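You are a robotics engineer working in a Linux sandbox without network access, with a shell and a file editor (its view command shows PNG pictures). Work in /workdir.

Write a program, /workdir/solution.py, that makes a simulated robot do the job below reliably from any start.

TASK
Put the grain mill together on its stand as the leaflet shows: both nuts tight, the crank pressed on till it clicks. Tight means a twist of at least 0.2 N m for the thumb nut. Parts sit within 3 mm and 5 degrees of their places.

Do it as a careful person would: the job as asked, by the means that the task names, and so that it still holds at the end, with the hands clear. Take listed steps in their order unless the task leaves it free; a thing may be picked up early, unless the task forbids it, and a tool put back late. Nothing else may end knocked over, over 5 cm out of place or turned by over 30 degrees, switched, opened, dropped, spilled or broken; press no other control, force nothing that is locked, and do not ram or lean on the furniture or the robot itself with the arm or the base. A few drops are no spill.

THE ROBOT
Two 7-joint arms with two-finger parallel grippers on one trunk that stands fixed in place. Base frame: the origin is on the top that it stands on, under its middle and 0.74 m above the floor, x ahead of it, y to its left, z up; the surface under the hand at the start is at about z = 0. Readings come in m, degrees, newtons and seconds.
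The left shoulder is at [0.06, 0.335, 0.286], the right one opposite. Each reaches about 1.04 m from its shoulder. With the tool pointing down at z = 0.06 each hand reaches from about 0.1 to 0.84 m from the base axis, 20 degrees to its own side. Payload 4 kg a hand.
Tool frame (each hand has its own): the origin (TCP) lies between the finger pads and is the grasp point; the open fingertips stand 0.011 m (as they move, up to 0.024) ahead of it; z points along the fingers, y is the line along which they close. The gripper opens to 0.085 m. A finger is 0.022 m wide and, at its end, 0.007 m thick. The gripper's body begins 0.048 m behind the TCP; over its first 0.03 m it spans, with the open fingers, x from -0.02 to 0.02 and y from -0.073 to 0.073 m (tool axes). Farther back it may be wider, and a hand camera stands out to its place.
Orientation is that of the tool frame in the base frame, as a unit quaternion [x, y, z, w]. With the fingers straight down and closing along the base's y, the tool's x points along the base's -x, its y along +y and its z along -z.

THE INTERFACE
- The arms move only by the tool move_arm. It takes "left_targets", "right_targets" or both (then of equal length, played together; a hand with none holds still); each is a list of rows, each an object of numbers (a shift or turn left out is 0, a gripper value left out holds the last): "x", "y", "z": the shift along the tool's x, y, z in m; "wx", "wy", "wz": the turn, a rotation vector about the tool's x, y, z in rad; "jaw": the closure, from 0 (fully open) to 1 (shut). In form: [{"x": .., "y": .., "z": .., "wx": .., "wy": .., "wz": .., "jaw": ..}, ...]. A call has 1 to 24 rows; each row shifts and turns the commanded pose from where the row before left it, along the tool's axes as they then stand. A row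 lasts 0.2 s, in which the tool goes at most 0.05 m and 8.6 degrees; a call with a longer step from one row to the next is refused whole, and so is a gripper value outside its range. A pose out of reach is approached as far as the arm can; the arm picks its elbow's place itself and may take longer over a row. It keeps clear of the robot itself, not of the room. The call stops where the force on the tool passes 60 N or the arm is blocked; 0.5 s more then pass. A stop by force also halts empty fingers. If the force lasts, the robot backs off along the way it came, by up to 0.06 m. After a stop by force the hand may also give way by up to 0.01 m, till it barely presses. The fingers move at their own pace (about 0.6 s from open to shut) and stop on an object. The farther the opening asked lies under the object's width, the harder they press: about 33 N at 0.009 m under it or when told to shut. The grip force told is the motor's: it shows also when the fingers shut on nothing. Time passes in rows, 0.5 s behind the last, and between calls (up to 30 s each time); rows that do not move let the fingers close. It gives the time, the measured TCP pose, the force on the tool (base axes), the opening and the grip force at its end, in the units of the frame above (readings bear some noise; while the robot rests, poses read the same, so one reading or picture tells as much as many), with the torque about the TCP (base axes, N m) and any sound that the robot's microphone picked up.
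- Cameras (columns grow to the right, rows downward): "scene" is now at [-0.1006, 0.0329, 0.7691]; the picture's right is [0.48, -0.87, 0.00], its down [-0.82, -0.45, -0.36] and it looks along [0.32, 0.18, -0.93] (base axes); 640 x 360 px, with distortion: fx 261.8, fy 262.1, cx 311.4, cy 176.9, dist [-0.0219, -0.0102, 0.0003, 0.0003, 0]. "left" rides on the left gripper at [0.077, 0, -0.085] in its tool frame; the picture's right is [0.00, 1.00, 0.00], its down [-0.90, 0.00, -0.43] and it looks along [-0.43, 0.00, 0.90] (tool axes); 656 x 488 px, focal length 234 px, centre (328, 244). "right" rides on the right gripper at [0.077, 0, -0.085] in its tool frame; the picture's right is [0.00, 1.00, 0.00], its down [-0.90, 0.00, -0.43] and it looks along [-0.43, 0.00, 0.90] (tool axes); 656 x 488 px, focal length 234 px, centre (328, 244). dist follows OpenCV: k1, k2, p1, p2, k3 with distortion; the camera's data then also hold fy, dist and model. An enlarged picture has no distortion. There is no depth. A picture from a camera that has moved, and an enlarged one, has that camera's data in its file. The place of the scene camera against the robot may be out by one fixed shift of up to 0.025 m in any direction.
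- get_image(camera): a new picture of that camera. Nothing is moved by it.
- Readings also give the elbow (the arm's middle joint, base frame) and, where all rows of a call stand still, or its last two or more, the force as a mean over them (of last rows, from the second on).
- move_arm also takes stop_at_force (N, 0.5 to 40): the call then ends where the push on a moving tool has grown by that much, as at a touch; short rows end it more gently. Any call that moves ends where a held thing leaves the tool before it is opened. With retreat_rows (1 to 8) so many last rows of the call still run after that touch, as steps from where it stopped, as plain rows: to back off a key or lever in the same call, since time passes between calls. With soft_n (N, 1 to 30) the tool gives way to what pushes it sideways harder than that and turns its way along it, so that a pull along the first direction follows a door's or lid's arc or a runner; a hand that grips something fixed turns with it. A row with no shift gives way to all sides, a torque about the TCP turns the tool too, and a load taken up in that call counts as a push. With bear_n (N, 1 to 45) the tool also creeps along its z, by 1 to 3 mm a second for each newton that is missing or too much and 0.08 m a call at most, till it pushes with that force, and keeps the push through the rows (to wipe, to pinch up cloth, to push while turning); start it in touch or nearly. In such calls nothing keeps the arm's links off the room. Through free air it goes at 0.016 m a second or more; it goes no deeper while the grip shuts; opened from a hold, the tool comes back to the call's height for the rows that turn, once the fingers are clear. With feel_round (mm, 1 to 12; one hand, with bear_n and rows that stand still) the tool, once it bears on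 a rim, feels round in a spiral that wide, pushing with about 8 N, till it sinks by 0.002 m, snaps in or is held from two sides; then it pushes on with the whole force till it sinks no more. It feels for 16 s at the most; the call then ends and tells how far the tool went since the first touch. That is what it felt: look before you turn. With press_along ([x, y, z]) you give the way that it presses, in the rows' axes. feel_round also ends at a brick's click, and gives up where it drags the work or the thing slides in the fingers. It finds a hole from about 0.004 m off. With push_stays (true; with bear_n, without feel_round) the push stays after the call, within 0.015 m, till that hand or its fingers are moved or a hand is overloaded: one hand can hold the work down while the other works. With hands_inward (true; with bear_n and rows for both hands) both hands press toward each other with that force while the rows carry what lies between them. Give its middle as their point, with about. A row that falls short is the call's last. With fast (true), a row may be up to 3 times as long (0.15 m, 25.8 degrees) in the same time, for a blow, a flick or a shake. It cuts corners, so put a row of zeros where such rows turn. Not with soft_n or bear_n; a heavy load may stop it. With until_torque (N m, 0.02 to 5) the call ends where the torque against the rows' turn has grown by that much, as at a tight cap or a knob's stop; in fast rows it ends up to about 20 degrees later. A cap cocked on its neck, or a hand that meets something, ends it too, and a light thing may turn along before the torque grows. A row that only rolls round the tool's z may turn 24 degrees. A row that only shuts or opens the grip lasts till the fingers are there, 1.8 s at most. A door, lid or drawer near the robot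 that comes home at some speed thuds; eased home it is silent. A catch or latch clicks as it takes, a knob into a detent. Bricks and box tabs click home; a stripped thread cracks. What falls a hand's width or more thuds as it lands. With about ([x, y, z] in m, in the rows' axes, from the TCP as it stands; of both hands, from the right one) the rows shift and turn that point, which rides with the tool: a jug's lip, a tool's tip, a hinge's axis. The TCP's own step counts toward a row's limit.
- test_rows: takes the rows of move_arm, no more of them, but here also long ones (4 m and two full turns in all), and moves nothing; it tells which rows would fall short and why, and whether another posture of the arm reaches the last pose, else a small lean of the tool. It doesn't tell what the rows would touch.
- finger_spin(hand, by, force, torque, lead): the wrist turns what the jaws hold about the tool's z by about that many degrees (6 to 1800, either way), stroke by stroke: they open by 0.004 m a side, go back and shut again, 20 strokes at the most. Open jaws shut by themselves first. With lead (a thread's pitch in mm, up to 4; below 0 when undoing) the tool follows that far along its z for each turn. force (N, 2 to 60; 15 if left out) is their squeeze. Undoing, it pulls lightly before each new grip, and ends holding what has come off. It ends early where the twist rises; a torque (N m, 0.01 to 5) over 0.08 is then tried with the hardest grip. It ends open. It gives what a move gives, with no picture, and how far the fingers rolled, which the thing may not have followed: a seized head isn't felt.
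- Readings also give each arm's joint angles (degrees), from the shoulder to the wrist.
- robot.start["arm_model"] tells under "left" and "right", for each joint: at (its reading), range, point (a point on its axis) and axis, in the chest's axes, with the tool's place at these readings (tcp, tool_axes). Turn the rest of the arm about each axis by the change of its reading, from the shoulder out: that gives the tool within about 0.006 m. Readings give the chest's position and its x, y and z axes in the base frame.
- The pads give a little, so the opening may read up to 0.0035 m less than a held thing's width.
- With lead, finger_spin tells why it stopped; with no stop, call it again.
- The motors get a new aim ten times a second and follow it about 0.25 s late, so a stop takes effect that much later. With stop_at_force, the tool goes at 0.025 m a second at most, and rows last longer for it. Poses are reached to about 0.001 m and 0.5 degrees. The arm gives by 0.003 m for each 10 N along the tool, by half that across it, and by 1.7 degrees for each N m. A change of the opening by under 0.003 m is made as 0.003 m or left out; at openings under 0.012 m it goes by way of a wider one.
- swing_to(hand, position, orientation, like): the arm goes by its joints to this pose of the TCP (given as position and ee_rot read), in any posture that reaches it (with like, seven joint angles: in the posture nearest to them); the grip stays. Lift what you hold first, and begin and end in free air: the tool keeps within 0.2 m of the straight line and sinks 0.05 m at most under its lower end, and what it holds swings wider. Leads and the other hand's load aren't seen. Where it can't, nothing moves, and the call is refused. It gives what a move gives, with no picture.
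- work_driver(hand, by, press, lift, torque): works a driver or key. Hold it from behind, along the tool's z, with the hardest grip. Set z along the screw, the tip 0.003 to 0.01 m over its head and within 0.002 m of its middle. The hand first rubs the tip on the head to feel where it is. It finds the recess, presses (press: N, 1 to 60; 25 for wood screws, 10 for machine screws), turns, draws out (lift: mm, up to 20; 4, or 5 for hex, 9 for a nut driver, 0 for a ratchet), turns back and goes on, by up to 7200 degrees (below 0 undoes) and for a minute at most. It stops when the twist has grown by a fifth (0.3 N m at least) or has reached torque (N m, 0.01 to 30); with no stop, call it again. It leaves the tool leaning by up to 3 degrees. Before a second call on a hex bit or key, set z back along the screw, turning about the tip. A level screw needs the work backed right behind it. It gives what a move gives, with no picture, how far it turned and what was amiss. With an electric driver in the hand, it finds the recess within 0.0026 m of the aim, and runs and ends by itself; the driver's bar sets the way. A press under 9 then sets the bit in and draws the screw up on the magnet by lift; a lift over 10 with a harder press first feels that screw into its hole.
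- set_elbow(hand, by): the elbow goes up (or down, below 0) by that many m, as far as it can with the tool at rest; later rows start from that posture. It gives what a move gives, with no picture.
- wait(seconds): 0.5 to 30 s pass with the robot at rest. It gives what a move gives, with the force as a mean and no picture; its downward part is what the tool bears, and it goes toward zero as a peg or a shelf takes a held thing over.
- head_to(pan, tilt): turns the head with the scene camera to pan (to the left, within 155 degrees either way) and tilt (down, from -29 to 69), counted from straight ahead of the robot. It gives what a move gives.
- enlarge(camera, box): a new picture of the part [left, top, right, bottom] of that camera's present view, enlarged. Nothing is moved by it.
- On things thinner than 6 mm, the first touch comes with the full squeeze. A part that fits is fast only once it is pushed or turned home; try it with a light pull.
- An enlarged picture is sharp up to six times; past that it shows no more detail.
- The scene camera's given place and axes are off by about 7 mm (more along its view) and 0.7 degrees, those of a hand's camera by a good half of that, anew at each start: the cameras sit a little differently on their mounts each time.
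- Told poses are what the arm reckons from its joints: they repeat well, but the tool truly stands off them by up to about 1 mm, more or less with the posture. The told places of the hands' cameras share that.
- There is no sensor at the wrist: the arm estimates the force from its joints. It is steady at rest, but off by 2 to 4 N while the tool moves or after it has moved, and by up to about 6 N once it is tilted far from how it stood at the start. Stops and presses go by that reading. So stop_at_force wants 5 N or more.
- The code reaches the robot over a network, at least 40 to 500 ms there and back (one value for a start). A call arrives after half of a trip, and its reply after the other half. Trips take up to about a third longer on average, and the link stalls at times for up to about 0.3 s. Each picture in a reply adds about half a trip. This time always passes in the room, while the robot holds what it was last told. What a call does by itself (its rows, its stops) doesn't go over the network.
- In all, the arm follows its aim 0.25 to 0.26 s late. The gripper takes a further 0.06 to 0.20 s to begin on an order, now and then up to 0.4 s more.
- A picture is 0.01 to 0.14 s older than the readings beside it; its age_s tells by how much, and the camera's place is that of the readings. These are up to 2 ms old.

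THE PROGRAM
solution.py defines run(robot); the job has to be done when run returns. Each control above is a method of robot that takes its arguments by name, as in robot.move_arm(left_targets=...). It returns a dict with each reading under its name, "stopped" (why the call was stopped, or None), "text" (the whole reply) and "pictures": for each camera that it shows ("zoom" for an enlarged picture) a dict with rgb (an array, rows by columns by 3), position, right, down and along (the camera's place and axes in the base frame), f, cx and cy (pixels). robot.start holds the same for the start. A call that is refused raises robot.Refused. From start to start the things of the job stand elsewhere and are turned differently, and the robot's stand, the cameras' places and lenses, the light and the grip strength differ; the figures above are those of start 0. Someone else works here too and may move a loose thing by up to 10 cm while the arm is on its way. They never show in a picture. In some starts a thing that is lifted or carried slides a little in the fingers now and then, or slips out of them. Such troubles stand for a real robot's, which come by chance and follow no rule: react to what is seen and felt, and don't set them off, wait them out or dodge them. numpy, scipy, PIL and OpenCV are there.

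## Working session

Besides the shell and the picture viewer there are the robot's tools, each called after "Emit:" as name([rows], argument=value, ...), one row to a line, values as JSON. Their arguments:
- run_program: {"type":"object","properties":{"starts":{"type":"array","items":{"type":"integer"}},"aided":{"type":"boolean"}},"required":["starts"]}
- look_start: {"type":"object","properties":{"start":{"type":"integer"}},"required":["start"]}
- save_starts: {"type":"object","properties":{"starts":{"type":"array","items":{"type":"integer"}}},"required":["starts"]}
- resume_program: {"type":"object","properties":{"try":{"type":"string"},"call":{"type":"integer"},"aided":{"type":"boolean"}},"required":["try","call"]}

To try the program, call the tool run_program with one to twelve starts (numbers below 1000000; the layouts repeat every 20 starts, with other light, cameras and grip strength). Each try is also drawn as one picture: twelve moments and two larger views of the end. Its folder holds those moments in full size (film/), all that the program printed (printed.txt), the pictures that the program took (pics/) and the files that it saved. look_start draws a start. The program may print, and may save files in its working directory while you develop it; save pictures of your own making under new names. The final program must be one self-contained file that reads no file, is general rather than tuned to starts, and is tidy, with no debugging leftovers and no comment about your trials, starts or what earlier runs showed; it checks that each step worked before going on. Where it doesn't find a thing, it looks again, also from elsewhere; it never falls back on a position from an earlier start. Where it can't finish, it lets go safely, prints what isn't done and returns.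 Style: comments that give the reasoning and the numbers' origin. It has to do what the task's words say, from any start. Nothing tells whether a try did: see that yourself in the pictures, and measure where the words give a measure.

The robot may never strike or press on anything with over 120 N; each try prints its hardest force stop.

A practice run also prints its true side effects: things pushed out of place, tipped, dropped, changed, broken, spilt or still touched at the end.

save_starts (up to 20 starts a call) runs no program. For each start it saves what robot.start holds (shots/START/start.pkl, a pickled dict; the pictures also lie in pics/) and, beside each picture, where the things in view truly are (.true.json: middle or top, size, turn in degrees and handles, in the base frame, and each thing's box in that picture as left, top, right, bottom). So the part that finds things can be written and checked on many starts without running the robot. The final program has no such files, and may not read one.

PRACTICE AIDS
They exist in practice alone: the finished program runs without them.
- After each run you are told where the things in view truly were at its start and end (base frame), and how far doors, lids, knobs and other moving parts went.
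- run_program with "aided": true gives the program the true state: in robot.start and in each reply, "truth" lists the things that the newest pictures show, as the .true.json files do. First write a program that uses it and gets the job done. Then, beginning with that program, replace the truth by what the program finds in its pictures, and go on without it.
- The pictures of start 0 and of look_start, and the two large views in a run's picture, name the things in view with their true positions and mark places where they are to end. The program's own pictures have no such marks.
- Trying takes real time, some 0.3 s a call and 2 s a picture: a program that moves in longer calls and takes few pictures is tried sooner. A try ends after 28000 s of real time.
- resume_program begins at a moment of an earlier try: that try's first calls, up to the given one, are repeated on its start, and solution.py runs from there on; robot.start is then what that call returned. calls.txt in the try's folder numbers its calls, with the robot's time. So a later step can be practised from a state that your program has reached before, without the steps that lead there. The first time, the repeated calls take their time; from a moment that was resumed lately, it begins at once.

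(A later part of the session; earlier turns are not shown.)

```bash
cd /workdir; wc -l src/*.py; cat dev/build.sh; cat src/10_geom.py src/20_solids.py
```

```text
    75 src/10_geom.py
   141 src/20_solids.py
   235 src/30_view.py
    44 src/40_mill.py
   124 src/45_find.py
   237 src/50_arm.py
   144 src/55_hand.py
   141 src/60_parts.py
   186 src/65_plan.py
   553 src/70_job.py
  1880 total
#!/bin/bash
cd /workdir; cat src/*.py $([ "$1" = clean ] || echo dev/hook.py) $2 > solution.py; python3 -m py_compile solution.py && rm -rf __pycache__
import itertools
import re

import cv2
import numpy as np
from scipy import ndimage
from scipy.spatial.transform import Rotation

MM = 0.001
UP = np.array([0.0, 0.0, 1.0])


# ----------------------------------------------------------------------------------------------
# Poses: 4 x 4 matrices, lengths in m, angles in degrees unless a name says otherwise
# ----------------------------------------------------------------------------------------------

def pose(rot=None, pos=(0.0, 0.0, 0.0)):
    T = np.eye(4)
    if rot is not None:
        T[:3, :3] = rot
    T[:3, 3] = pos
    return T


def shift(x=0.0, y=0.0, z=0.0):
    return pose(None, (x, y, z))


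def exp_rot(rad):
    return cv2.Rodrigues(np.asarray(rad, float))[0]


def log_rot(rot):
    return Rotation.from_matrix(rot).as_rotvec()


def turn(axis, degrees):
    return pose(exp_rot(np.eye(3)["xyz".index(axis)] * np.radians(degrees)))


def twist(v):
    """The pose for a shift v[:3] and a rotation vector v[3:]."""
    return pose(exp_rot(v[3:]), v[:3])


def inv(T):
    return pose(T[:3, :3].T, -T[:3, :3].T @ T[:3, 3])


def apply(T, points):
    return np.asarray(points, float) @ T[:3, :3].T + T[:3, 3]


def unit(v):
    return v / np.maximum(np.linalg.norm(v, axis=-1, keepdims=True), 1e-12)


def wrap(degrees, period=360.0):
    return (degrees + period / 2) % period - period / 2


def heading(v):
    return np.degrees(np.arctan2(v[1], v[0]))


def lean(T):
    """The angle of a pose's z from the vertical."""
    return np.degrees(np.arccos(np.clip(T[2, 2], -1, 1)))


def apart(A, B):
    """Distance and angle between two poses."""
    return np.linalg.norm(A[:3, 3] - B[:3, 3]), np.degrees(np.linalg.norm(log_rot(A[:3, :3].T @ B[:3, :3])))


# ----------------------------------------------------------------------------------------------
# Solids: they give the edges that a camera sees and tell what a ray hits. Sizes are given in mm.
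# ----------------------------------------------------------------------------------------------

class Lathe:
    """A body of revolution from a closed (radius, height) profile; `rims` picks the corners that show."""

    def __init__(self, profile, paint=None, at=(0, 0, 0), along="z", rims=None, walls=True):
        self.profile = np.array(profile, float) * MM
        self.paint, self.walls = paint, walls
        self.T = shift(*np.array(at, float) * MM) @ turn("y", 90 if along == "x" else 0)
        self.rims = [i for i in range(len(profile)) if profile[i][0] > 0] if rims is None else rims
        self.sides = list(zip(self.profile, np.roll(self.profile, -1, axis=0)))

    def edges(self, eye, step):
        points, ways = [np.zeros((0, 3))], [np.zeros((0, 3))]
        for r, z in self.profile[self.rims]:
            a = np.linspace(0, 2 * np.pi, max(12, int(2 * np.pi * r / step)), endpoint=False)
            points.append(np.column_stack([r * np.cos(a), r * np.sin(a), np.full(len(a), z)]))
            ways.append(np.column_stack([-np.sin(a), np.cos(a), np.zeros(len(a))]))
        # The outline of a wall lies where the line of sight grazes it. Profiles run outward along
        # the underside, so the outer walls are those that rise.
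        for (r0, z0), (r1, z1) in self.sides if self.walls else ():
            if z1 - z0 < 2 * MM:
                continue
            graze = (r0 + (r1 - r0) / (z1 - z0) * (eye[2] - z0)) / max(np.hypot(eye[0], eye[1]), 1e-9)
            if abs(graze) < 1:
                for a in np.arctan2(eye[1], eye[0]) + np.array([-1, 1]) * np.arccos(graze):
                    p, w = line_samples([r0 * np.cos(a), r0 * np.sin(a), z0], [r1 * np.cos(a), r1 * np.sin(a), z1], step)
                    points.append(p)
                    ways.append(w)
        return np.vstack(points), np.vstack(ways)

    def hit(self, start, way, near):
        """How far each ray goes to the surface (inf if it misses); hits nearer than `near` don't count."""
        best = np.full(len(way), np.inf)
        a0 = way[:, 0] ** 2 + way[:, 1] ** 2
        b0 = start[:, 0] * way[:, 0] + start[:, 1] * way[:, 1]
        c0 = start[:, 0] ** 2 + start[:, 1] ** 2
        with np.errstate(divide="ignore", invalid="ignore"):
            for (r0, z0), (r1, z1) in self.sides:
                if abs(z1 - z0) < 1e-6:
                    t = (z0 - start[:, 2]) / way[:, 2]
                    rr = c0 + t * (2 * b0 + t * a0)
                    best = np.where((t > near) & (rr > min(r0, r1) ** 2) & (rr < max(r0, r1) ** 2) & (t < best), t, best)
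                elif max(r0, r1) > 0:
                    slope = (r1 - r0) / (z1 - z0)
                    r, dr = r0 + slope * (start[:, 2] - z0), slope * way[:, 2]
                    a, b, c = a0 - dr * dr, b0 - r * dr, c0 - r * r
                    root = np.sqrt(b * b - a * c)
                    for t in ((-b - root) / a, (-b + root) / a):
                        z = start[:, 2] + t * way[:, 2]
                        best = np.where((t > near) & (z > min(z0, z1)) & (z < max(z0, z1)) & (t < best), t, best)
        return best

    def hull(self):
        a = np.linspace(0, 2 * np.pi, 16, endpoint=False)
        return np.vstack([np.column_stack([r * np.cos(a), r * np.sin(a), np.full(16, z)]) for r, z in self.profile])

    def surface(self, step):
        rings = np.vstack([np.linspace(a, b, 2 + int(np.linalg.norm(b - a) / step)) for a, b in self.sides])
        return np.array([(r * np.cos(a), r * np.sin(a), z) for r, z in rings
                         for a in np.linspace(0, 2 * np.pi, 4 + int(2 * np.pi * r / step), endpoint=False)])


class Block:
    """A box between two corners; `rims` picks the edges that show, by a test of their middle in mm."""

    def __init__(self, low, high, paint=None, rims=None):
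        self.low, self.high = np.minimum(low, high) * MM, np.maximum(low, high) * MM
        self.paint, self.T = paint, np.eye(4)
        corners = self.hull()
        self.lines = [(a, b) for a, b in itertools.combinations(corners, 2)
                      if np.count_nonzero(a != b) == 1 and (rims is None or rims(*((a + b) / 2 / MM)))]

    def edges(self, eye, step):
        found = [line_samples(a, b, step) for a, b in self.lines] + [(np.zeros((0, 3)),) * 2]
        return np.vstack([f[0] for f in found]), np.vstack([f[1] for f in found])

    def hit(self, start, way, near):
        with np.errstate(divide="ignore", invalid="ignore"):
            t0, t1 = (self.low - start) / way, (self.high - start) / way
        enter, leave = np.nanmax(np.minimum(t0, t1), axis=1), np.nanmin(np.maximum(t0, t1), axis=1)
        return np.where(leave > np.maximum(enter, near), np.maximum(enter, near), np.inf)

    def hull(self):
        return np.array(list(itertools.product(*zip(self.low, self.high))))

    def surface(self, step):
        ticks = [np.linspace(a, b, 2 + int((b - a) / step)) for a, b in zip(self.low, self.high)]
        points = np.stack(np.meshgrid(*ticks), axis=-1).reshape(-1, 3)
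        return points[np.any((points == self.low) | (points == self.high), axis=1)]


def line_samples(a, b, step):
    a, b = np.asarray(a, float), np.asarray(b, float)
    n = max(1, int(np.linalg.norm(b - a) / step))
    return a + (b - a) * ((np.arange(n) + 0.5) / n)[:, None], np.tile(unit(b - a), (n, 1))


class Shape:
    """A rigid thing made of solids. rough: the size (mm) of the detail that they leave out."""

    def __init__(self, *solids, rough=0.1):
        self.solids, self.rough = solids, rough * MM
        self.hull = np.vstack([apply(s.T, s.hull()) for s in solids])
        self.middle = (self.hull.min(0) + self.hull.max(0)) / 2
        self.size = self.hull.max(0) - self.hull.min(0)

    def edges(self, eye, step):
        found = [(s.T, *s.edges(apply(inv(s.T), eye), step)) for s in self.solids]
        return np.vstack([apply(T, p) for T, p, _ in found]), np.vstack([w @ T[:3, :3].T for T, _, w in found])

    def surface(self, step=5 * MM):
        return np.vstack([apply(s.T, s.surface(step)) for s in self.solids])

    def hits(self, start, way, near=0.0):
        """One row for each solid: how far each ray goes to it."""
        start = np.broadcast_to(start, way.shape)
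        return np.array([s.hit((start - s.T[:3, 3]) @ s.T[:3, :3], way @ s.T[:3, :3], near) for s in self.solids])


def heights(shape, T, places):
    """How high a shape stands over each (x, y) place; -inf beside it."""
    above = np.column_stack([places.reshape(-1, 2), np.ones(places.size // 2)])
    down = np.tile(unit(-T[2, :3] + 1e-6), (len(above), 1))
    return 1 - shape.hits(apply(inv(T), above), down).min(0).reshape(places.shape[:-1])


def in_sight(points, eye, things):
    """Which points see the eye past the (shape, pose) things."""
    way = unit(eye - points)
    far = np.linalg.norm(eye - points, axis=1)
    clear = np.ones(len(points), bool)
    for shape, T in things:
        back = inv(T)
        # A ray that starts on an outline grazes its own surface, so the first 0.7 mm are free.
        clear &= shape.hits(apply(back, points), way @ back[:3, :3].T, 0.7 * MM).min(0) > far
    return clear
```

```bash
cd /workdir; cat src/30_view.py
```

```text
# ----------------------------------------------------------------------------------------------
# Pictures, and fitting a shape's edges to them
# ----------------------------------------------------------------------------------------------

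TONE_STEP = np.float32(1e-4)      # images are kept as whole numbers to save memory


class View:
    """A picture without distortion, with its camera's pose T (x right, y down, z along the view) and
    the colour that the bench has in it."""

    def __init__(self, picture, T, bench=None):
        self.T, self.bench = T, bench
        self.rgb = np.ascontiguousarray(picture["rgb"])
        self.f = float(picture["f"])
        self.centre = np.array([picture["cx"], picture["cy"]], float) - 0.5     # OpenCV counts from a pixel's middle
        self.size = np.array(self.rgb.shape[1::-1])
        self.covers = []        # (shape, pose) of what stands in the way: the hand's own fingers
        self.paints = {}
        # On a log scale an edge is as strong in the shade as in the light; the offset keeps the
        # grain of the darkest parts from growing with it.
        self.tone = np.uint16(cv2.GaussianBlur(np.log(self.rgb.astype(np.float32) + 25), (0, 0), 0.8) / TONE_STEP)

    @property
    def eye(self):
        return self.T[:3, 3]

    def pixels(self, in_camera):
        return self.centre + self.f * in_camera[..., :2] / np.maximum(in_camera[..., 2:], 1e-3)

    def project(self, points):
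        return self.pixels(apply(inv(self.T), points))

    def rays(self, pixels):
        xy = (np.asarray(pixels, float) - self.centre) / self.f
        return unit(np.concatenate([xy, np.ones(xy.shape[:-1] + (1,))], axis=-1) @ self.T[:3, :3].T)

    def on_level(self, pixels, z):
        way = self.rays(pixels)
        return self.eye + way * (z - self.eye[2]) / way[..., 2:]

    def scale(self, point):
        """Pixels per m at a point."""
        return self.f / max(apply(inv(self.T), point)[2], 0.02)

    def holds(self, pixels, margin=0):
        return np.all((pixels >= margin) & (pixels <= self.size - 1 - margin), axis=-1)

    @staticmethod
    def sample(pixels, image):
        xy = np.asarray(pixels, np.float32)
        out = cv2.remap(image, xy.reshape(-1, xy.shape[-2], 2), None, cv2.INTER_LINEAR, borderMode=cv2.BORDER_REPLICATE)
        return out.reshape(xy.shape[:-1] + (-1,)).astype(np.float32)

    def paint(self, name):
        """How well each pixel fits a paint, from 0 to 1. The bench's colour serves as the white balance."""
        if name not in self.paints:
            r, g, b = cv2.split(cv2.GaussianBlur(self.rgb.astype(np.float32), (0, 0), 1.0) * np.float32(BENCH_RGB / self.bench))
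            total = r + g + b + 10
            hues = np.log(total / np.float32(BENCH_RGB.sum() + 10)), (r - b) / total, (2 * g - r - b) / total
            self.paints[name] = np.uint8(255 * np.prod([np.clip(np.minimum(h - low, high - h) / blur + 0.5, 0, 1)
                                                        for h, (low, high), blur in zip(hues, PAINTS[name], (0.25, 0.04, 0.02))], axis=0))
        return self.paints[name] / np.float32(255)

    def steepness(self):
        """A weight for each pixel: 1 where it looks straight down, a half at 25 degrees off that."""
        coarse = np.stack(np.meshgrid(*[(np.arange(16) + 0.5) * n / 16 for n in self.size]), axis=-1)
        return cv2.resize(np.float32(np.maximum(-self.rays(coarse)[..., 2], 0) ** 7), self.rgb.shape[1::-1])

    def from_above(self, image, z, grid, outside=0.0):
        """An image of this view, redrawn on the grid as if all of it lay at the height z."""
        K = np.array([[self.f, 0, self.centre[0]], [0, self.f, self.centre[1]], [0, 0, 1]])
        H = K @ inv(self.T)[:3] @ np.array([[0, grid.step, grid.low[0]], [grid.step, 0, grid.low[1]], [0, 0, z], [0, 0, 1]])
        out = cv2.warpPerspective(image, H, grid.shape[::-1], flags=cv2.INTER_LINEAR | cv2.WARP_INVERSE_MAP, borderValue=outside)
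        behind = H[2, 0] * np.arange(grid.shape[1]) + (H[2, 1] * np.arange(grid.shape[0]) + H[2, 2])[:, None] < 0.02
        out[behind] = outside
        return out


class Grid:
    """Cells on the bench: rows along x, columns along y."""

    def __init__(self, low, high, step):
        self.low, self.step = np.array(low, float), step
        self.shape = tuple(int(n) for n in np.round((np.array(high) - low) / step) + 1)
        self.places = self.low + step * np.stack(np.indices(self.shape), axis=-1)

    def cells(self, points):
        at = np.clip(np.round((points[..., :2] - self.low) / self.step).astype(int), 0, np.array(self.shape) - 1)
        return at[..., 0], at[..., 1]


BENCH = Grid((-0.15, -1.0), (0.85, 1.0), 2 * MM)
BENCH_RGB = np.array([140.0, 118.0, 85.0])
# For each paint the range of: log brightness against the bench, (R - B) / sum and (2G - R - B) / sum.
PAINTS = {
    "bench": ((-1.0, 0.7), (0.11, 0.215), (0.012, 0.07)),
    "white": ((-0.25, 2.0), (-0.05, 0.09), (-0.03, 0.04)),
    "tin": ((-0.85, 1.0), (-0.06, 0.10), (-0.03, 0.04)),
    "iron": ((-4.0, -0.45), (-0.08, 0.16), (-0.02, 0.045)),
    "red": ((-1.4, 0.4), (0.18, 0.60), (-0.60, -0.12)),
    "green": ((-1.8, 0.3), (-0.20, 0.18), (0.12, 0.90)),
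    "brass": ((-1.1, 0.8), (0.23, 0.60), (0.045, 0.22)),
    "teak": ((-1.5, 0.3), (0.18, 0.36), (-0.045, 0.025)),
    "walnut": ((-2.2, -0.35), (0.02, 0.26), (-0.12, -0.012)),
}


class Trace:
    """The edges of a shape that show in a view, and the picture's edges across each of them."""

    def __init__(self, view, shape, T, reach, others=(), spacing=7.0):
        self.view = view
        step = spacing / view.scale(apply(T, shape.middle))
        local, ways = shape.edges(apply(inv(T), view.eye), step)
        points = apply(T, local)
        at = view.project(points)
        own = in_sight(points, view.eye, [(shape, T)])
        keep = own & view.holds(at, 3) & (apply(inv(view.T), points)[:, 2] > 0.02)
        keep[keep] = in_sight(points[keep], view.eye, list(others) + view.covers)
        self.keep, self.share = keep, keep.sum() / max(own.sum(), 1)
        self.local, self.at = local[keep], at[keep]
        along = unit(view.project(apply(T, self.local + 0.1 * MM * ways[keep])) - self.at)
        self.normal = np.column_stack([-along[:, 1], along[:, 0]])
        self.offsets = np.arange(-np.ceil(reach) - 1, np.ceil(reach) + 1.1)
        self.strength = np.zeros((len(self.at), len(self.offsets)))
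        if len(self.at):
            # Three lines side by side average the grain away.
            across = self.at[:, None] + self.offsets[None, :, None] * self.normal[:, None]
            half = 0.5 * self.normal[:, None]
            slope = sum(side * view.sample(across + k * along[:, None] + side * half, view.tone)
                        for k in (-1.5, 0, 1.5) for side in (-1, 1)) * TONE_STEP / 3
            self.strength = np.sqrt((slope ** 2).mean(axis=2))

    def match(self):
        """For each sample the nearest clear edge: its offset in pixels and a weight from 0 to 1."""
        s = self.strength
        if not len(s):
            return np.zeros(0), np.zeros(0)
        left, mid, right = s[:, :-2], s[:, 1:-1], s[:, 2:]
        offsets = self.offsets[1:-1]
        merit = np.where((mid >= left) & (mid > right), clarity(mid), 0) * np.exp(-(offsets / offsets[-1]) ** 2)
        rows, best = np.arange(len(s)), merit.argmax(axis=1)
        a, b, c = left[rows, best], mid[rows, best], right[rows, best]
        fine = np.clip(0.5 * (a - c) / np.minimum(a - 2 * b + c, -1e-9), -0.5, 0.5)
        return offsets[best] + fine, np.where(merit[rows, best] > 0, clarity(b), 0)


def clarity(strength):
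    """0 for wood grain and noise (under about 0.015 a pixel on the log scale), 1 for a clear edge."""
    return strength ** 2 / (strength ** 2 + 0.035 ** 2)


def fit(views, shape, T, freedom, reach, others=(), frame=None):
    """Move a shape so that its edges lie on those of the views.

    freedom: how far it may be off along and about the axes of `frame` (three shifts in m, three turns
    in degrees; 0 holds it). reach: how far the edges may lie off at first, in m.
    Gives the pose and the share of its edges that were found."""
    frame = T @ shift(*shape.middle) if frame is None else frame
    sigma = np.r_[freedom[:3], np.radians(freedom[3:])]
    free = np.flatnonzero(sigma)
    x, rest = np.zeros(len(free)), inv(frame) @ T

    def posed(x):
        v = np.zeros(6)
        v[free] = x * sigma[free]
        return frame @ twist(v) @ rest

    widest = max(2.0, reach * max(v.scale(apply(T, shape.middle)) for v in views))
    for pixels in np.geomspace(widest, 2.0, 2 + int(np.log2(widest / 2) * 1.5)):
        traces = [Trace(v, shape, posed(x), pixels, others) for v in views]
        found = [t.match() for t in traces]
        offset, weight = np.concatenate([f[0] for f in found]), np.concatenate([f[1] for f in found])
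        if len(offset) < 8:
            return posed(x), 0.0

        def miss(x):
            P = posed(x)
            return np.concatenate([np.sum((t.view.project(apply(P, t.local)) - t.at) * t.normal, 1) for t in traces]) - offset

        x, r = descend(miss, x, weight, max(pixels / 3, 0.7))
    return posed(x), float(np.mean(weight * np.exp(-(r / 1.3) ** 2)))


def descend(miss, x, weight, spread):
    """Least squares that lets go of misses beyond `spread` pixels; x has a prior of 0 with a sigma of 1.
    Neighbouring samples err together, so each counts as if it were good to 1.2 pixels only."""
    r = miss(x)
    J = np.column_stack([(miss(x + 1e-3 * e) - r) / 1e-3 for e in np.eye(len(x))] + [np.zeros((len(r), 0))])
    for _ in range(6):
        w = weight / (1 + (r / spread) ** 2) ** 2 / 1.2 ** 2
        step = np.linalg.solve(J.T @ (J * w[:, None]) + np.eye(len(x)), -J.T @ (w * r) - x)
        x, r = x + step, r + J @ step
    return x, r


def edge_maps(tone):
    """How clear an edge each pixel has, across each of eight directions."""
    gx, gy = cv2.Sobel(tone, cv2.CV_32F, 1, 0) / 8, cv2.Sobel(tone, cv2.CV_32F, 0, 1) / 8
    xx, xy, yy = (gx * gx).mean(2), (gx * gy).mean(2), (gy * gy).mean(2)
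    maps = []
    for a in np.arange(8) * np.pi / 8:
        c, s = np.float32(np.cos(a)), np.float32(np.sin(a))
        across = np.maximum(c * c * xx + 2 * c * s * xy + s * s * yy, 0)
        maps.append(clarity(np.sqrt(across)) * (across / (xx + yy + 1e-9)) ** 3)
    return maps


def slide(view, shape, T, reach, others=(), along=None, grain=0.4 * MM):
    """Search a reach (m) round a pose for the shift at which most edges agree. The shape keeps to the
    plane whose normal is `along` (level, if left out). It works on pixels of the size `grain`, or on
    coarser ones where the reach would be over 50 of them. Gives the pose and its agreement."""
    middle = apply(T, shape.middle)
    shrink = min(1.0, 1 / (max(grain, reach / 50) * view.scale(middle)))
    r = max(1, int(reach * view.scale(middle) * shrink))
    trace = Trace(view, shape, T, 0, others, spacing=4 / shrink)
    if len(trace.at) < 8:
        return T, 0.0
    low = np.maximum(trace.at.min(0) - (r + 2) / shrink, 0).astype(int)
    high = (trace.at.max(0) + (r + 3) / shrink).astype(int)
    small = cv2.resize(view.tone[low[1]:high[1], low[0]:high[0]] * TONE_STEP, None, fx=shrink, fy=shrink, interpolation=cv2.INTER_AREA)
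    maps = np.pad(edge_maps(small), ((0, 0), (r + 1, r + 1), (r + 1, r + 1)), constant_values=0.05)
    ways = np.round(np.arctan2(trace.normal[:, 1], trace.normal[:, 0]) * 8 / np.pi).astype(int) % 8
    total = np.zeros((2 * r + 1, 2 * r + 1), np.float32)
    for (u, v), k in zip(np.round((trace.at - low + 0.5) * shrink + 0.5).astype(int), ways):
        total += maps[k, v:v + 2 * r + 1, u:u + 2 * r + 1]
    total = cv2.GaussianBlur(total, (0, 0), 0.7) / len(ways)
    v, u = np.unravel_index(total.argmax(), total.shape)
    seen = apply(T, trace.local.mean(0))
    way = view.rays(view.project(seen) + np.array([u - r, v - r]) / shrink)
    normal = UP if along is None else along
    return shift(*(view.eye + way * ((seen - view.eye) @ normal) / (way @ normal) - seen)) @ T, float(total[v, u])
```

```bash
cd /workdir; cat src/40_mill.py src/45_find.py
```

```text
# ----------------------------------------------------------------------------------------------
# The mill. Sizes (mm) are measured on its parts; each has its origin in the middle of its underside.
# ----------------------------------------------------------------------------------------------

PLATE, DECK, DECK_FRONT = 10.0, 74.0, -44.6     # the stand's origin is under the spindle, x to its back
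POST_Y, POST_TOP, SPINDLE_TOP = 52.0, 185.0, 202.0


def circle(radius, x, y, z):
    return Lathe([(radius, 0), (radius + 0.01, 0)], at=(x, y, z + 0.01), rims=[0], walls=False)


POSTS = [Lathe([(0, DECK), (3, DECK), (3, POST_TOP - 1), (2, POST_TOP), (0, POST_TOP)], at=(0, y, 0), rims=[3])
         for y in (-POST_Y, POST_Y)]
STAND = Shape(
    Block((-117.6, -71.7, 0), (51.6, 71.7, PLATE), "walnut", lambda x, y, z: z > 9),
    Block((DECK_FRONT, -61.6, 64), (44.6, 61.6, DECK), "walnut", lambda x, y, z: z > 73 or x < -44 and abs(y) > 61 and z > 65),
    *[Block((DECK_FRONT, 32.3 * s, PLATE), (44.6, 61.6 * s, 64), "walnut", lambda x, y, z: x < -44 and 11 < z < 63) for s in (-1, 1)],
    Lathe([(30.35, DECK), (34.9, DECK), (34.9, 80), (32.15, 80), (30.35, 78.1)], rims=[2, 3, 4], walls=False),
    Lathe([(8.05, 66), (12.1, 66), (12.1, DECK + 0.8), (8.05, DECK + 0.8)], rims=[2, 3], walls=False),
    *[circle(4, x, y, 12.7) for x in (-62, -103.8) for y in (-59.8, 59.8)],
    *POSTS)
BIN = Shape(    # 80 x 60 x 46 with 4 mm walls; its rounded edges show 0.4 mm inside of that
    Block((-39.6, -29.6, 0), (39.6, 29.6, 4), "teak", lambda x, y, z: z < 1),
    *[Block((-39.6, 26.2 * s, 0), (39.6, 29.6 * s, 45.7), "teak", lambda x, y, z: z > 45 and x == 0 or abs(y) > 29 and 1 < z < 45) for s in (-1, 1)],
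    *[Block((36.2 * s, -29.6, 0), (39.6 * s, 29.6, 45.7), "teak", lambda x, y, z: z > 45 and y == 0) for s in (-1, 1)],
    Lathe([(0, 0), (6, 0), (7.9, 2), (7.9, 20), (0, 20)], "brass", at=(-59.6, 0, 29), along="x", rims=[2]), rough=0.55)
BUSH = Shape(Lathe([(5.3, 0), (6.9, 0), (8, 1.1), (8, 7.6), (12.05, 7.6), (12.05, 17.2), (6.6, 17.2), (5.3, 16.1)], "white"), rough=0.2)
SPINDLE = Shape(Lathe([(0, 0), (3.9, 0), (5, 1.1), (5, 16), (8.85, 16), (8.85, 21), (5, 21), (5, 132.6), (3.6, 134), (0, 134)], "tin"))
HOLDER = Shape(Block((-30, -30, 0), (30, 30, 5), "teak"), Block((-23.8, -23.8, 5), (23.8, 23.8, 30), "teak", lambda x, y, z: z > 6))
SPACER = Shape(Lathe([(6.65, 0), (9.95, 0), (9.95, 8.8), (6.65, 8.8), (5.4, 7.7), (5.4, 1.1)], "red"), rough=0.2)
CONE = Shape(Lathe([(5.7, 0), (17, 0), (10.4, 26), (5.7, 26)], "iron"), rough=0.45)
HOUSING = Shape(Lathe([(20.95, 0), (29.9, 0), (29.9, 38), (27.15, 38), (25.9, 36.8), (25.9, 26), (20.95, 26)], "green"))
RING_BURR = Shape(Lathe([(18.6, 0), (25.4, 0), (25.4, 22.6), (24.2, 24), (21, 24), (18.6, 21.2)], "iron", rims=[1, 2, 3, 4, 5]))
HOPPER = Shape(Lathe([(26, 0), (29.7, 0), (29.7, 15), (44, 37.3), (44, 45.2), (41.2, 45.2), (41.2, 37.2), (26, 15)], "tin"))
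BRIDGE = Shape(Block((-64, -13, 0), (64, 13, 10), "green"), circle(8.4, 0, 0, 10), *[circle(3.65, x, 0, 10) for x in (-POST_Y, POST_Y)])
NUT = Shape(Lathe([(3.3, 0), (5.8, 0), (5.8, 4.5), (12.8, 4.5), (12.8, 13), (12, 14), (3.3, 14)], "brass", rims=[0, 1, 3, 5, 6]), rough=0.35)
SETTING_RING = Shape(Lathe([(6.4, 0), (15.85, 0), (15.85, 9.7), (6.4, 9.7)], "iron"), rough=0.35)
CRANK = Shape(
    Lathe([(0, 14), (5.4, 14), (5.4, 1.3), (6.7, 0), (11, 0), (11, 17.5), (0, 17.5)], "tin"),
    Block((8, -6.9, 0.2), (81.4, 6.9, 4.6), "tin"),
    Lathe([(0, 4.7), (7, 4.7), (12, 16), (12, 32), (6.9, 37), (0, 37)], "red", at=(72, 0, 0), rims=[4]))


# ----------------------------------------------------------------------------------------------
# Finding things on the bench
# ----------------------------------------------------------------------------------------------

def likeness(view, shape, T, others=()):
    """The share of a shape's visible surface that shows its paints; each paint counts alike."""
    box = view.project(apply(T, shape.hull))
    pixels = np.stack(np.meshgrid(*np.linspace(box.min(0), box.max(0), 28).T), axis=-1).reshape(-1, 2)
    way = view.rays(pixels)
    far = shape.hits(apply(inv(T), view.eye), way @ T[:3, :3])
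    seen = np.isfinite(far.min(0)) & view.holds(pixels)
    seen[seen] = in_sight(view.eye + way[seen] * far.min(0)[seen, None], view.eye, list(others) + view.covers)
    paints = np.array([str(s.paint) for s in shape.solids])[far.argmin(0)]
    shares = [view.sample(pixels[seen & (paints == p)], view.paint(p)).mean()
              for p in PAINTS if np.count_nonzero(seen & (paints == p)) > 3]
    return float(np.mean(shares)) if shares else 0.0


def showing(view, shape, T, others=()):
    """The share of a shape that a view can show."""
    points = apply(T, shape.hull[::max(1, len(shape.hull) // 24)])
    within = view.holds(view.project(points), 2) & (apply(inv(view.T), points)[:, 2] > 0.02)
    return float(np.mean(within & in_sight(points + 0.5 * MM * UP, view.eye, list(others) + view.covers)))


def painted_from_above(views, paint, z):
    """Where a paint lies at a height, as the views agree; those from straight above count most."""
    total, weights = 0, 1e-4
    for v in views:
        weight = v.from_above(v.steepness(), z, BENCH)
        total, weights = total + weight * v.from_above(v.paint(paint), z, BENCH), weights + weight
    return total / weights


class Rest:
    """One way in which a thing rests on the bench: its pose T there, after how many degrees of heading
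    it looks the same again (0 if it is round), and the holds that it offers."""

    def __init__(self, shape, holds=(), period=0, T=np.eye(4)):
        self.shape, self.holds, self.period, self.T = shape, holds, period, T
        self.poses = [turn("z", h) @ shift(*-apply(T, shape.middle)[:2]) @ T for h in range(0, period or 1, 6)]
        paints = sorted({s.paint for s in shape.solids if s.paint})
        self.patches = {p: Shape(*[s for s in shape.solids if s.paint == p]) for p in paints}

    def alike(self, T):
        """The poses that look the same as T."""
        return [T @ inv(self.T) @ turn("z", h) @ self.T for h in range(0, 360, self.period or 10)]

    def stencil(self, patch, T):
        """A paint's footprint, less a band round it that should be free of that paint."""
        reach = np.ceil((np.linalg.norm(self.shape.size) / 2 + 16 * MM) / BENCH.step) * BENCH.step
        places = Grid((-reach, -reach), (reach, reach), BENCH.step).places
        inside = np.isfinite(heights(patch, T, places))
        gap = ndimage.distance_transform_edt(~ndimage.binary_fill_holes(inside)) * BENCH.step
        band = (gap > 6 * MM) & (gap < 14 * MM)
        return (inside / inside.sum() - 0.8 * band / band.sum()).astype(np.float32)

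    def hints(self, views, near, taken, count, level):
        """The poses on a level at which the paints fit best, outside of the (place, radius) spots that
        are taken. Of two that fit alike, the one closer to `near` comes first."""
        z, extent = level
        maps = {p: painted_from_above(views, p, z + 0.8 * apply(self.poses[0], patch.hull)[:, 2].max()) for p, patch in self.patches.items()}
        merit, which = np.zeros(BENCH.shape), np.zeros(BENCH.shape, int)
        for i, T in enumerate(self.poses):
            fits = np.mean([np.sqrt(np.maximum(cv2.filter2D(maps[p], -1, self.stencil(patch, T)), 0)) for p, patch in self.patches.items()], axis=0)
            which[fits > merit], merit = i, np.maximum(merit, fits)
        if extent is None:
            # A thing on the bench has bench round it; a drawing on a leaflet has none.
            around = int((self.shape.size.max() + 50 * MM) / BENCH.step)
            extent = cv2.blur(painted_from_above(views, "bench", 0), (around, around)) > 0.15
        places, found = BENCH.places, []
        for place, radius in taken:
            merit[np.linalg.norm(places - place[:2], axis=2) < radius] = 0
        merit = np.where(extent & (merit > 0.35), merit / (1 + (np.linalg.norm(places - near[:2], axis=2) / 0.6) ** 2), 0)
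        while len(found) < count and merit.max() > 0:
            cell = np.unravel_index(merit.argmax(), merit.shape)
            found.append(shift(*places[cell], z) @ self.poses[which[cell]])
            merit[np.linalg.norm(places - places[cell], axis=2) < max(15 * MM, 0.3 * self.shape.size.max())] = 0
        return found

    def judge(self, view, T, reach, others=(), spin=0):
        """Settle a pose on a view, from up to `reach` m and `spin` degrees off. Gives the pose and how
        well edges and paint agree, from 0 to 1."""
        level = shift(*apply(T, self.shape.middle))
        turns = np.arange(-spin, spin + 1, 2) if self.period else [0]
        T = max((slide(view, self.shape, level @ turn("z", a) @ inv(level) @ T, reach, others) for a in turns), key=lambda r: r[1])[0]
        level = shift(*apply(T, self.shape.middle))
        T, edges = fit([view], self.shape, T, (2 * MM, 2 * MM, 0, 0, 0, 2 if self.period else 0), 1.5 * MM, others, level)
        return T, edges * np.sqrt(likeness(view, self.shape, T, others))

    def best_views(self, views, T, others):
        merit = [showing(v, self.shape, T, others) for v in views]
        order = sorted(range(len(views)), key=lambda i: -merit[i] ** 3 * views[i].scale(T[:3, 3]) * unit(views[i].eye - T[:3, 3])[2] ** 2)
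        return [views[i] for i in order[:3] if merit[i] > 0.6]

    def find(self, views, near, others=(), taken=(), count=8, level=(0.0, None)):
        """(score, pose) for each likely place, the best first. level: the bench, or a height with the cells that have it."""
        found = []
        for T in self.hints(views, near, taken, count, level):
            judged = [self.judge(v, T, 10 * MM, others, spin=8) for v in self.best_views(views, T, others)]
            if judged:
                judged.sort(key=lambda r: -r[1])
                found.append((float(np.mean([score for _, score in judged[:2]])), judged[0][0]))
        found.sort(key=lambda r: -r[0])
        return [(score, T) for score, T in found
                if all(np.linalg.norm((apply(T, self.shape.middle) - place)[:2]) > radius for place, radius in taken)]


def work_out(views, shape, turns, place, others):
    """How a shape lies that is near a place and about on its level, in one of the turns (to within
    about 8 degrees). Gives the pose and how well edges and paint agree."""
    tried = []
    for R in turns:
        T = shift(*place - (*apply(R, shape.middle)[:2], apply(R, shape.hull)[:, 2].min())) @ R
        slid = [slide(v, shape, T, 15 * MM, others, grain=min(shape.size.max() / 40, 1.2 * MM)) for v in views]
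        tried.append((sum(score for _, score in slid), pose(R[:3, :3], np.median([P[:3, 3] for P, _ in slid], axis=0))))
    found = []
    for _, T in sorted(tried, key=lambda t: -t[0])[:12]:
        for reach in (3 * MM, MM):
            T, edges = fit(views, shape, T, (3 * MM, 3 * MM, 4 * MM, 8, 8, 4), reach, others, shift(*apply(T, shape.middle)))
        found.append((T, edges * np.sqrt(np.mean([likeness(v, shape, T, others) for v in views]))))
    return max(found, key=lambda f: f[1])
```

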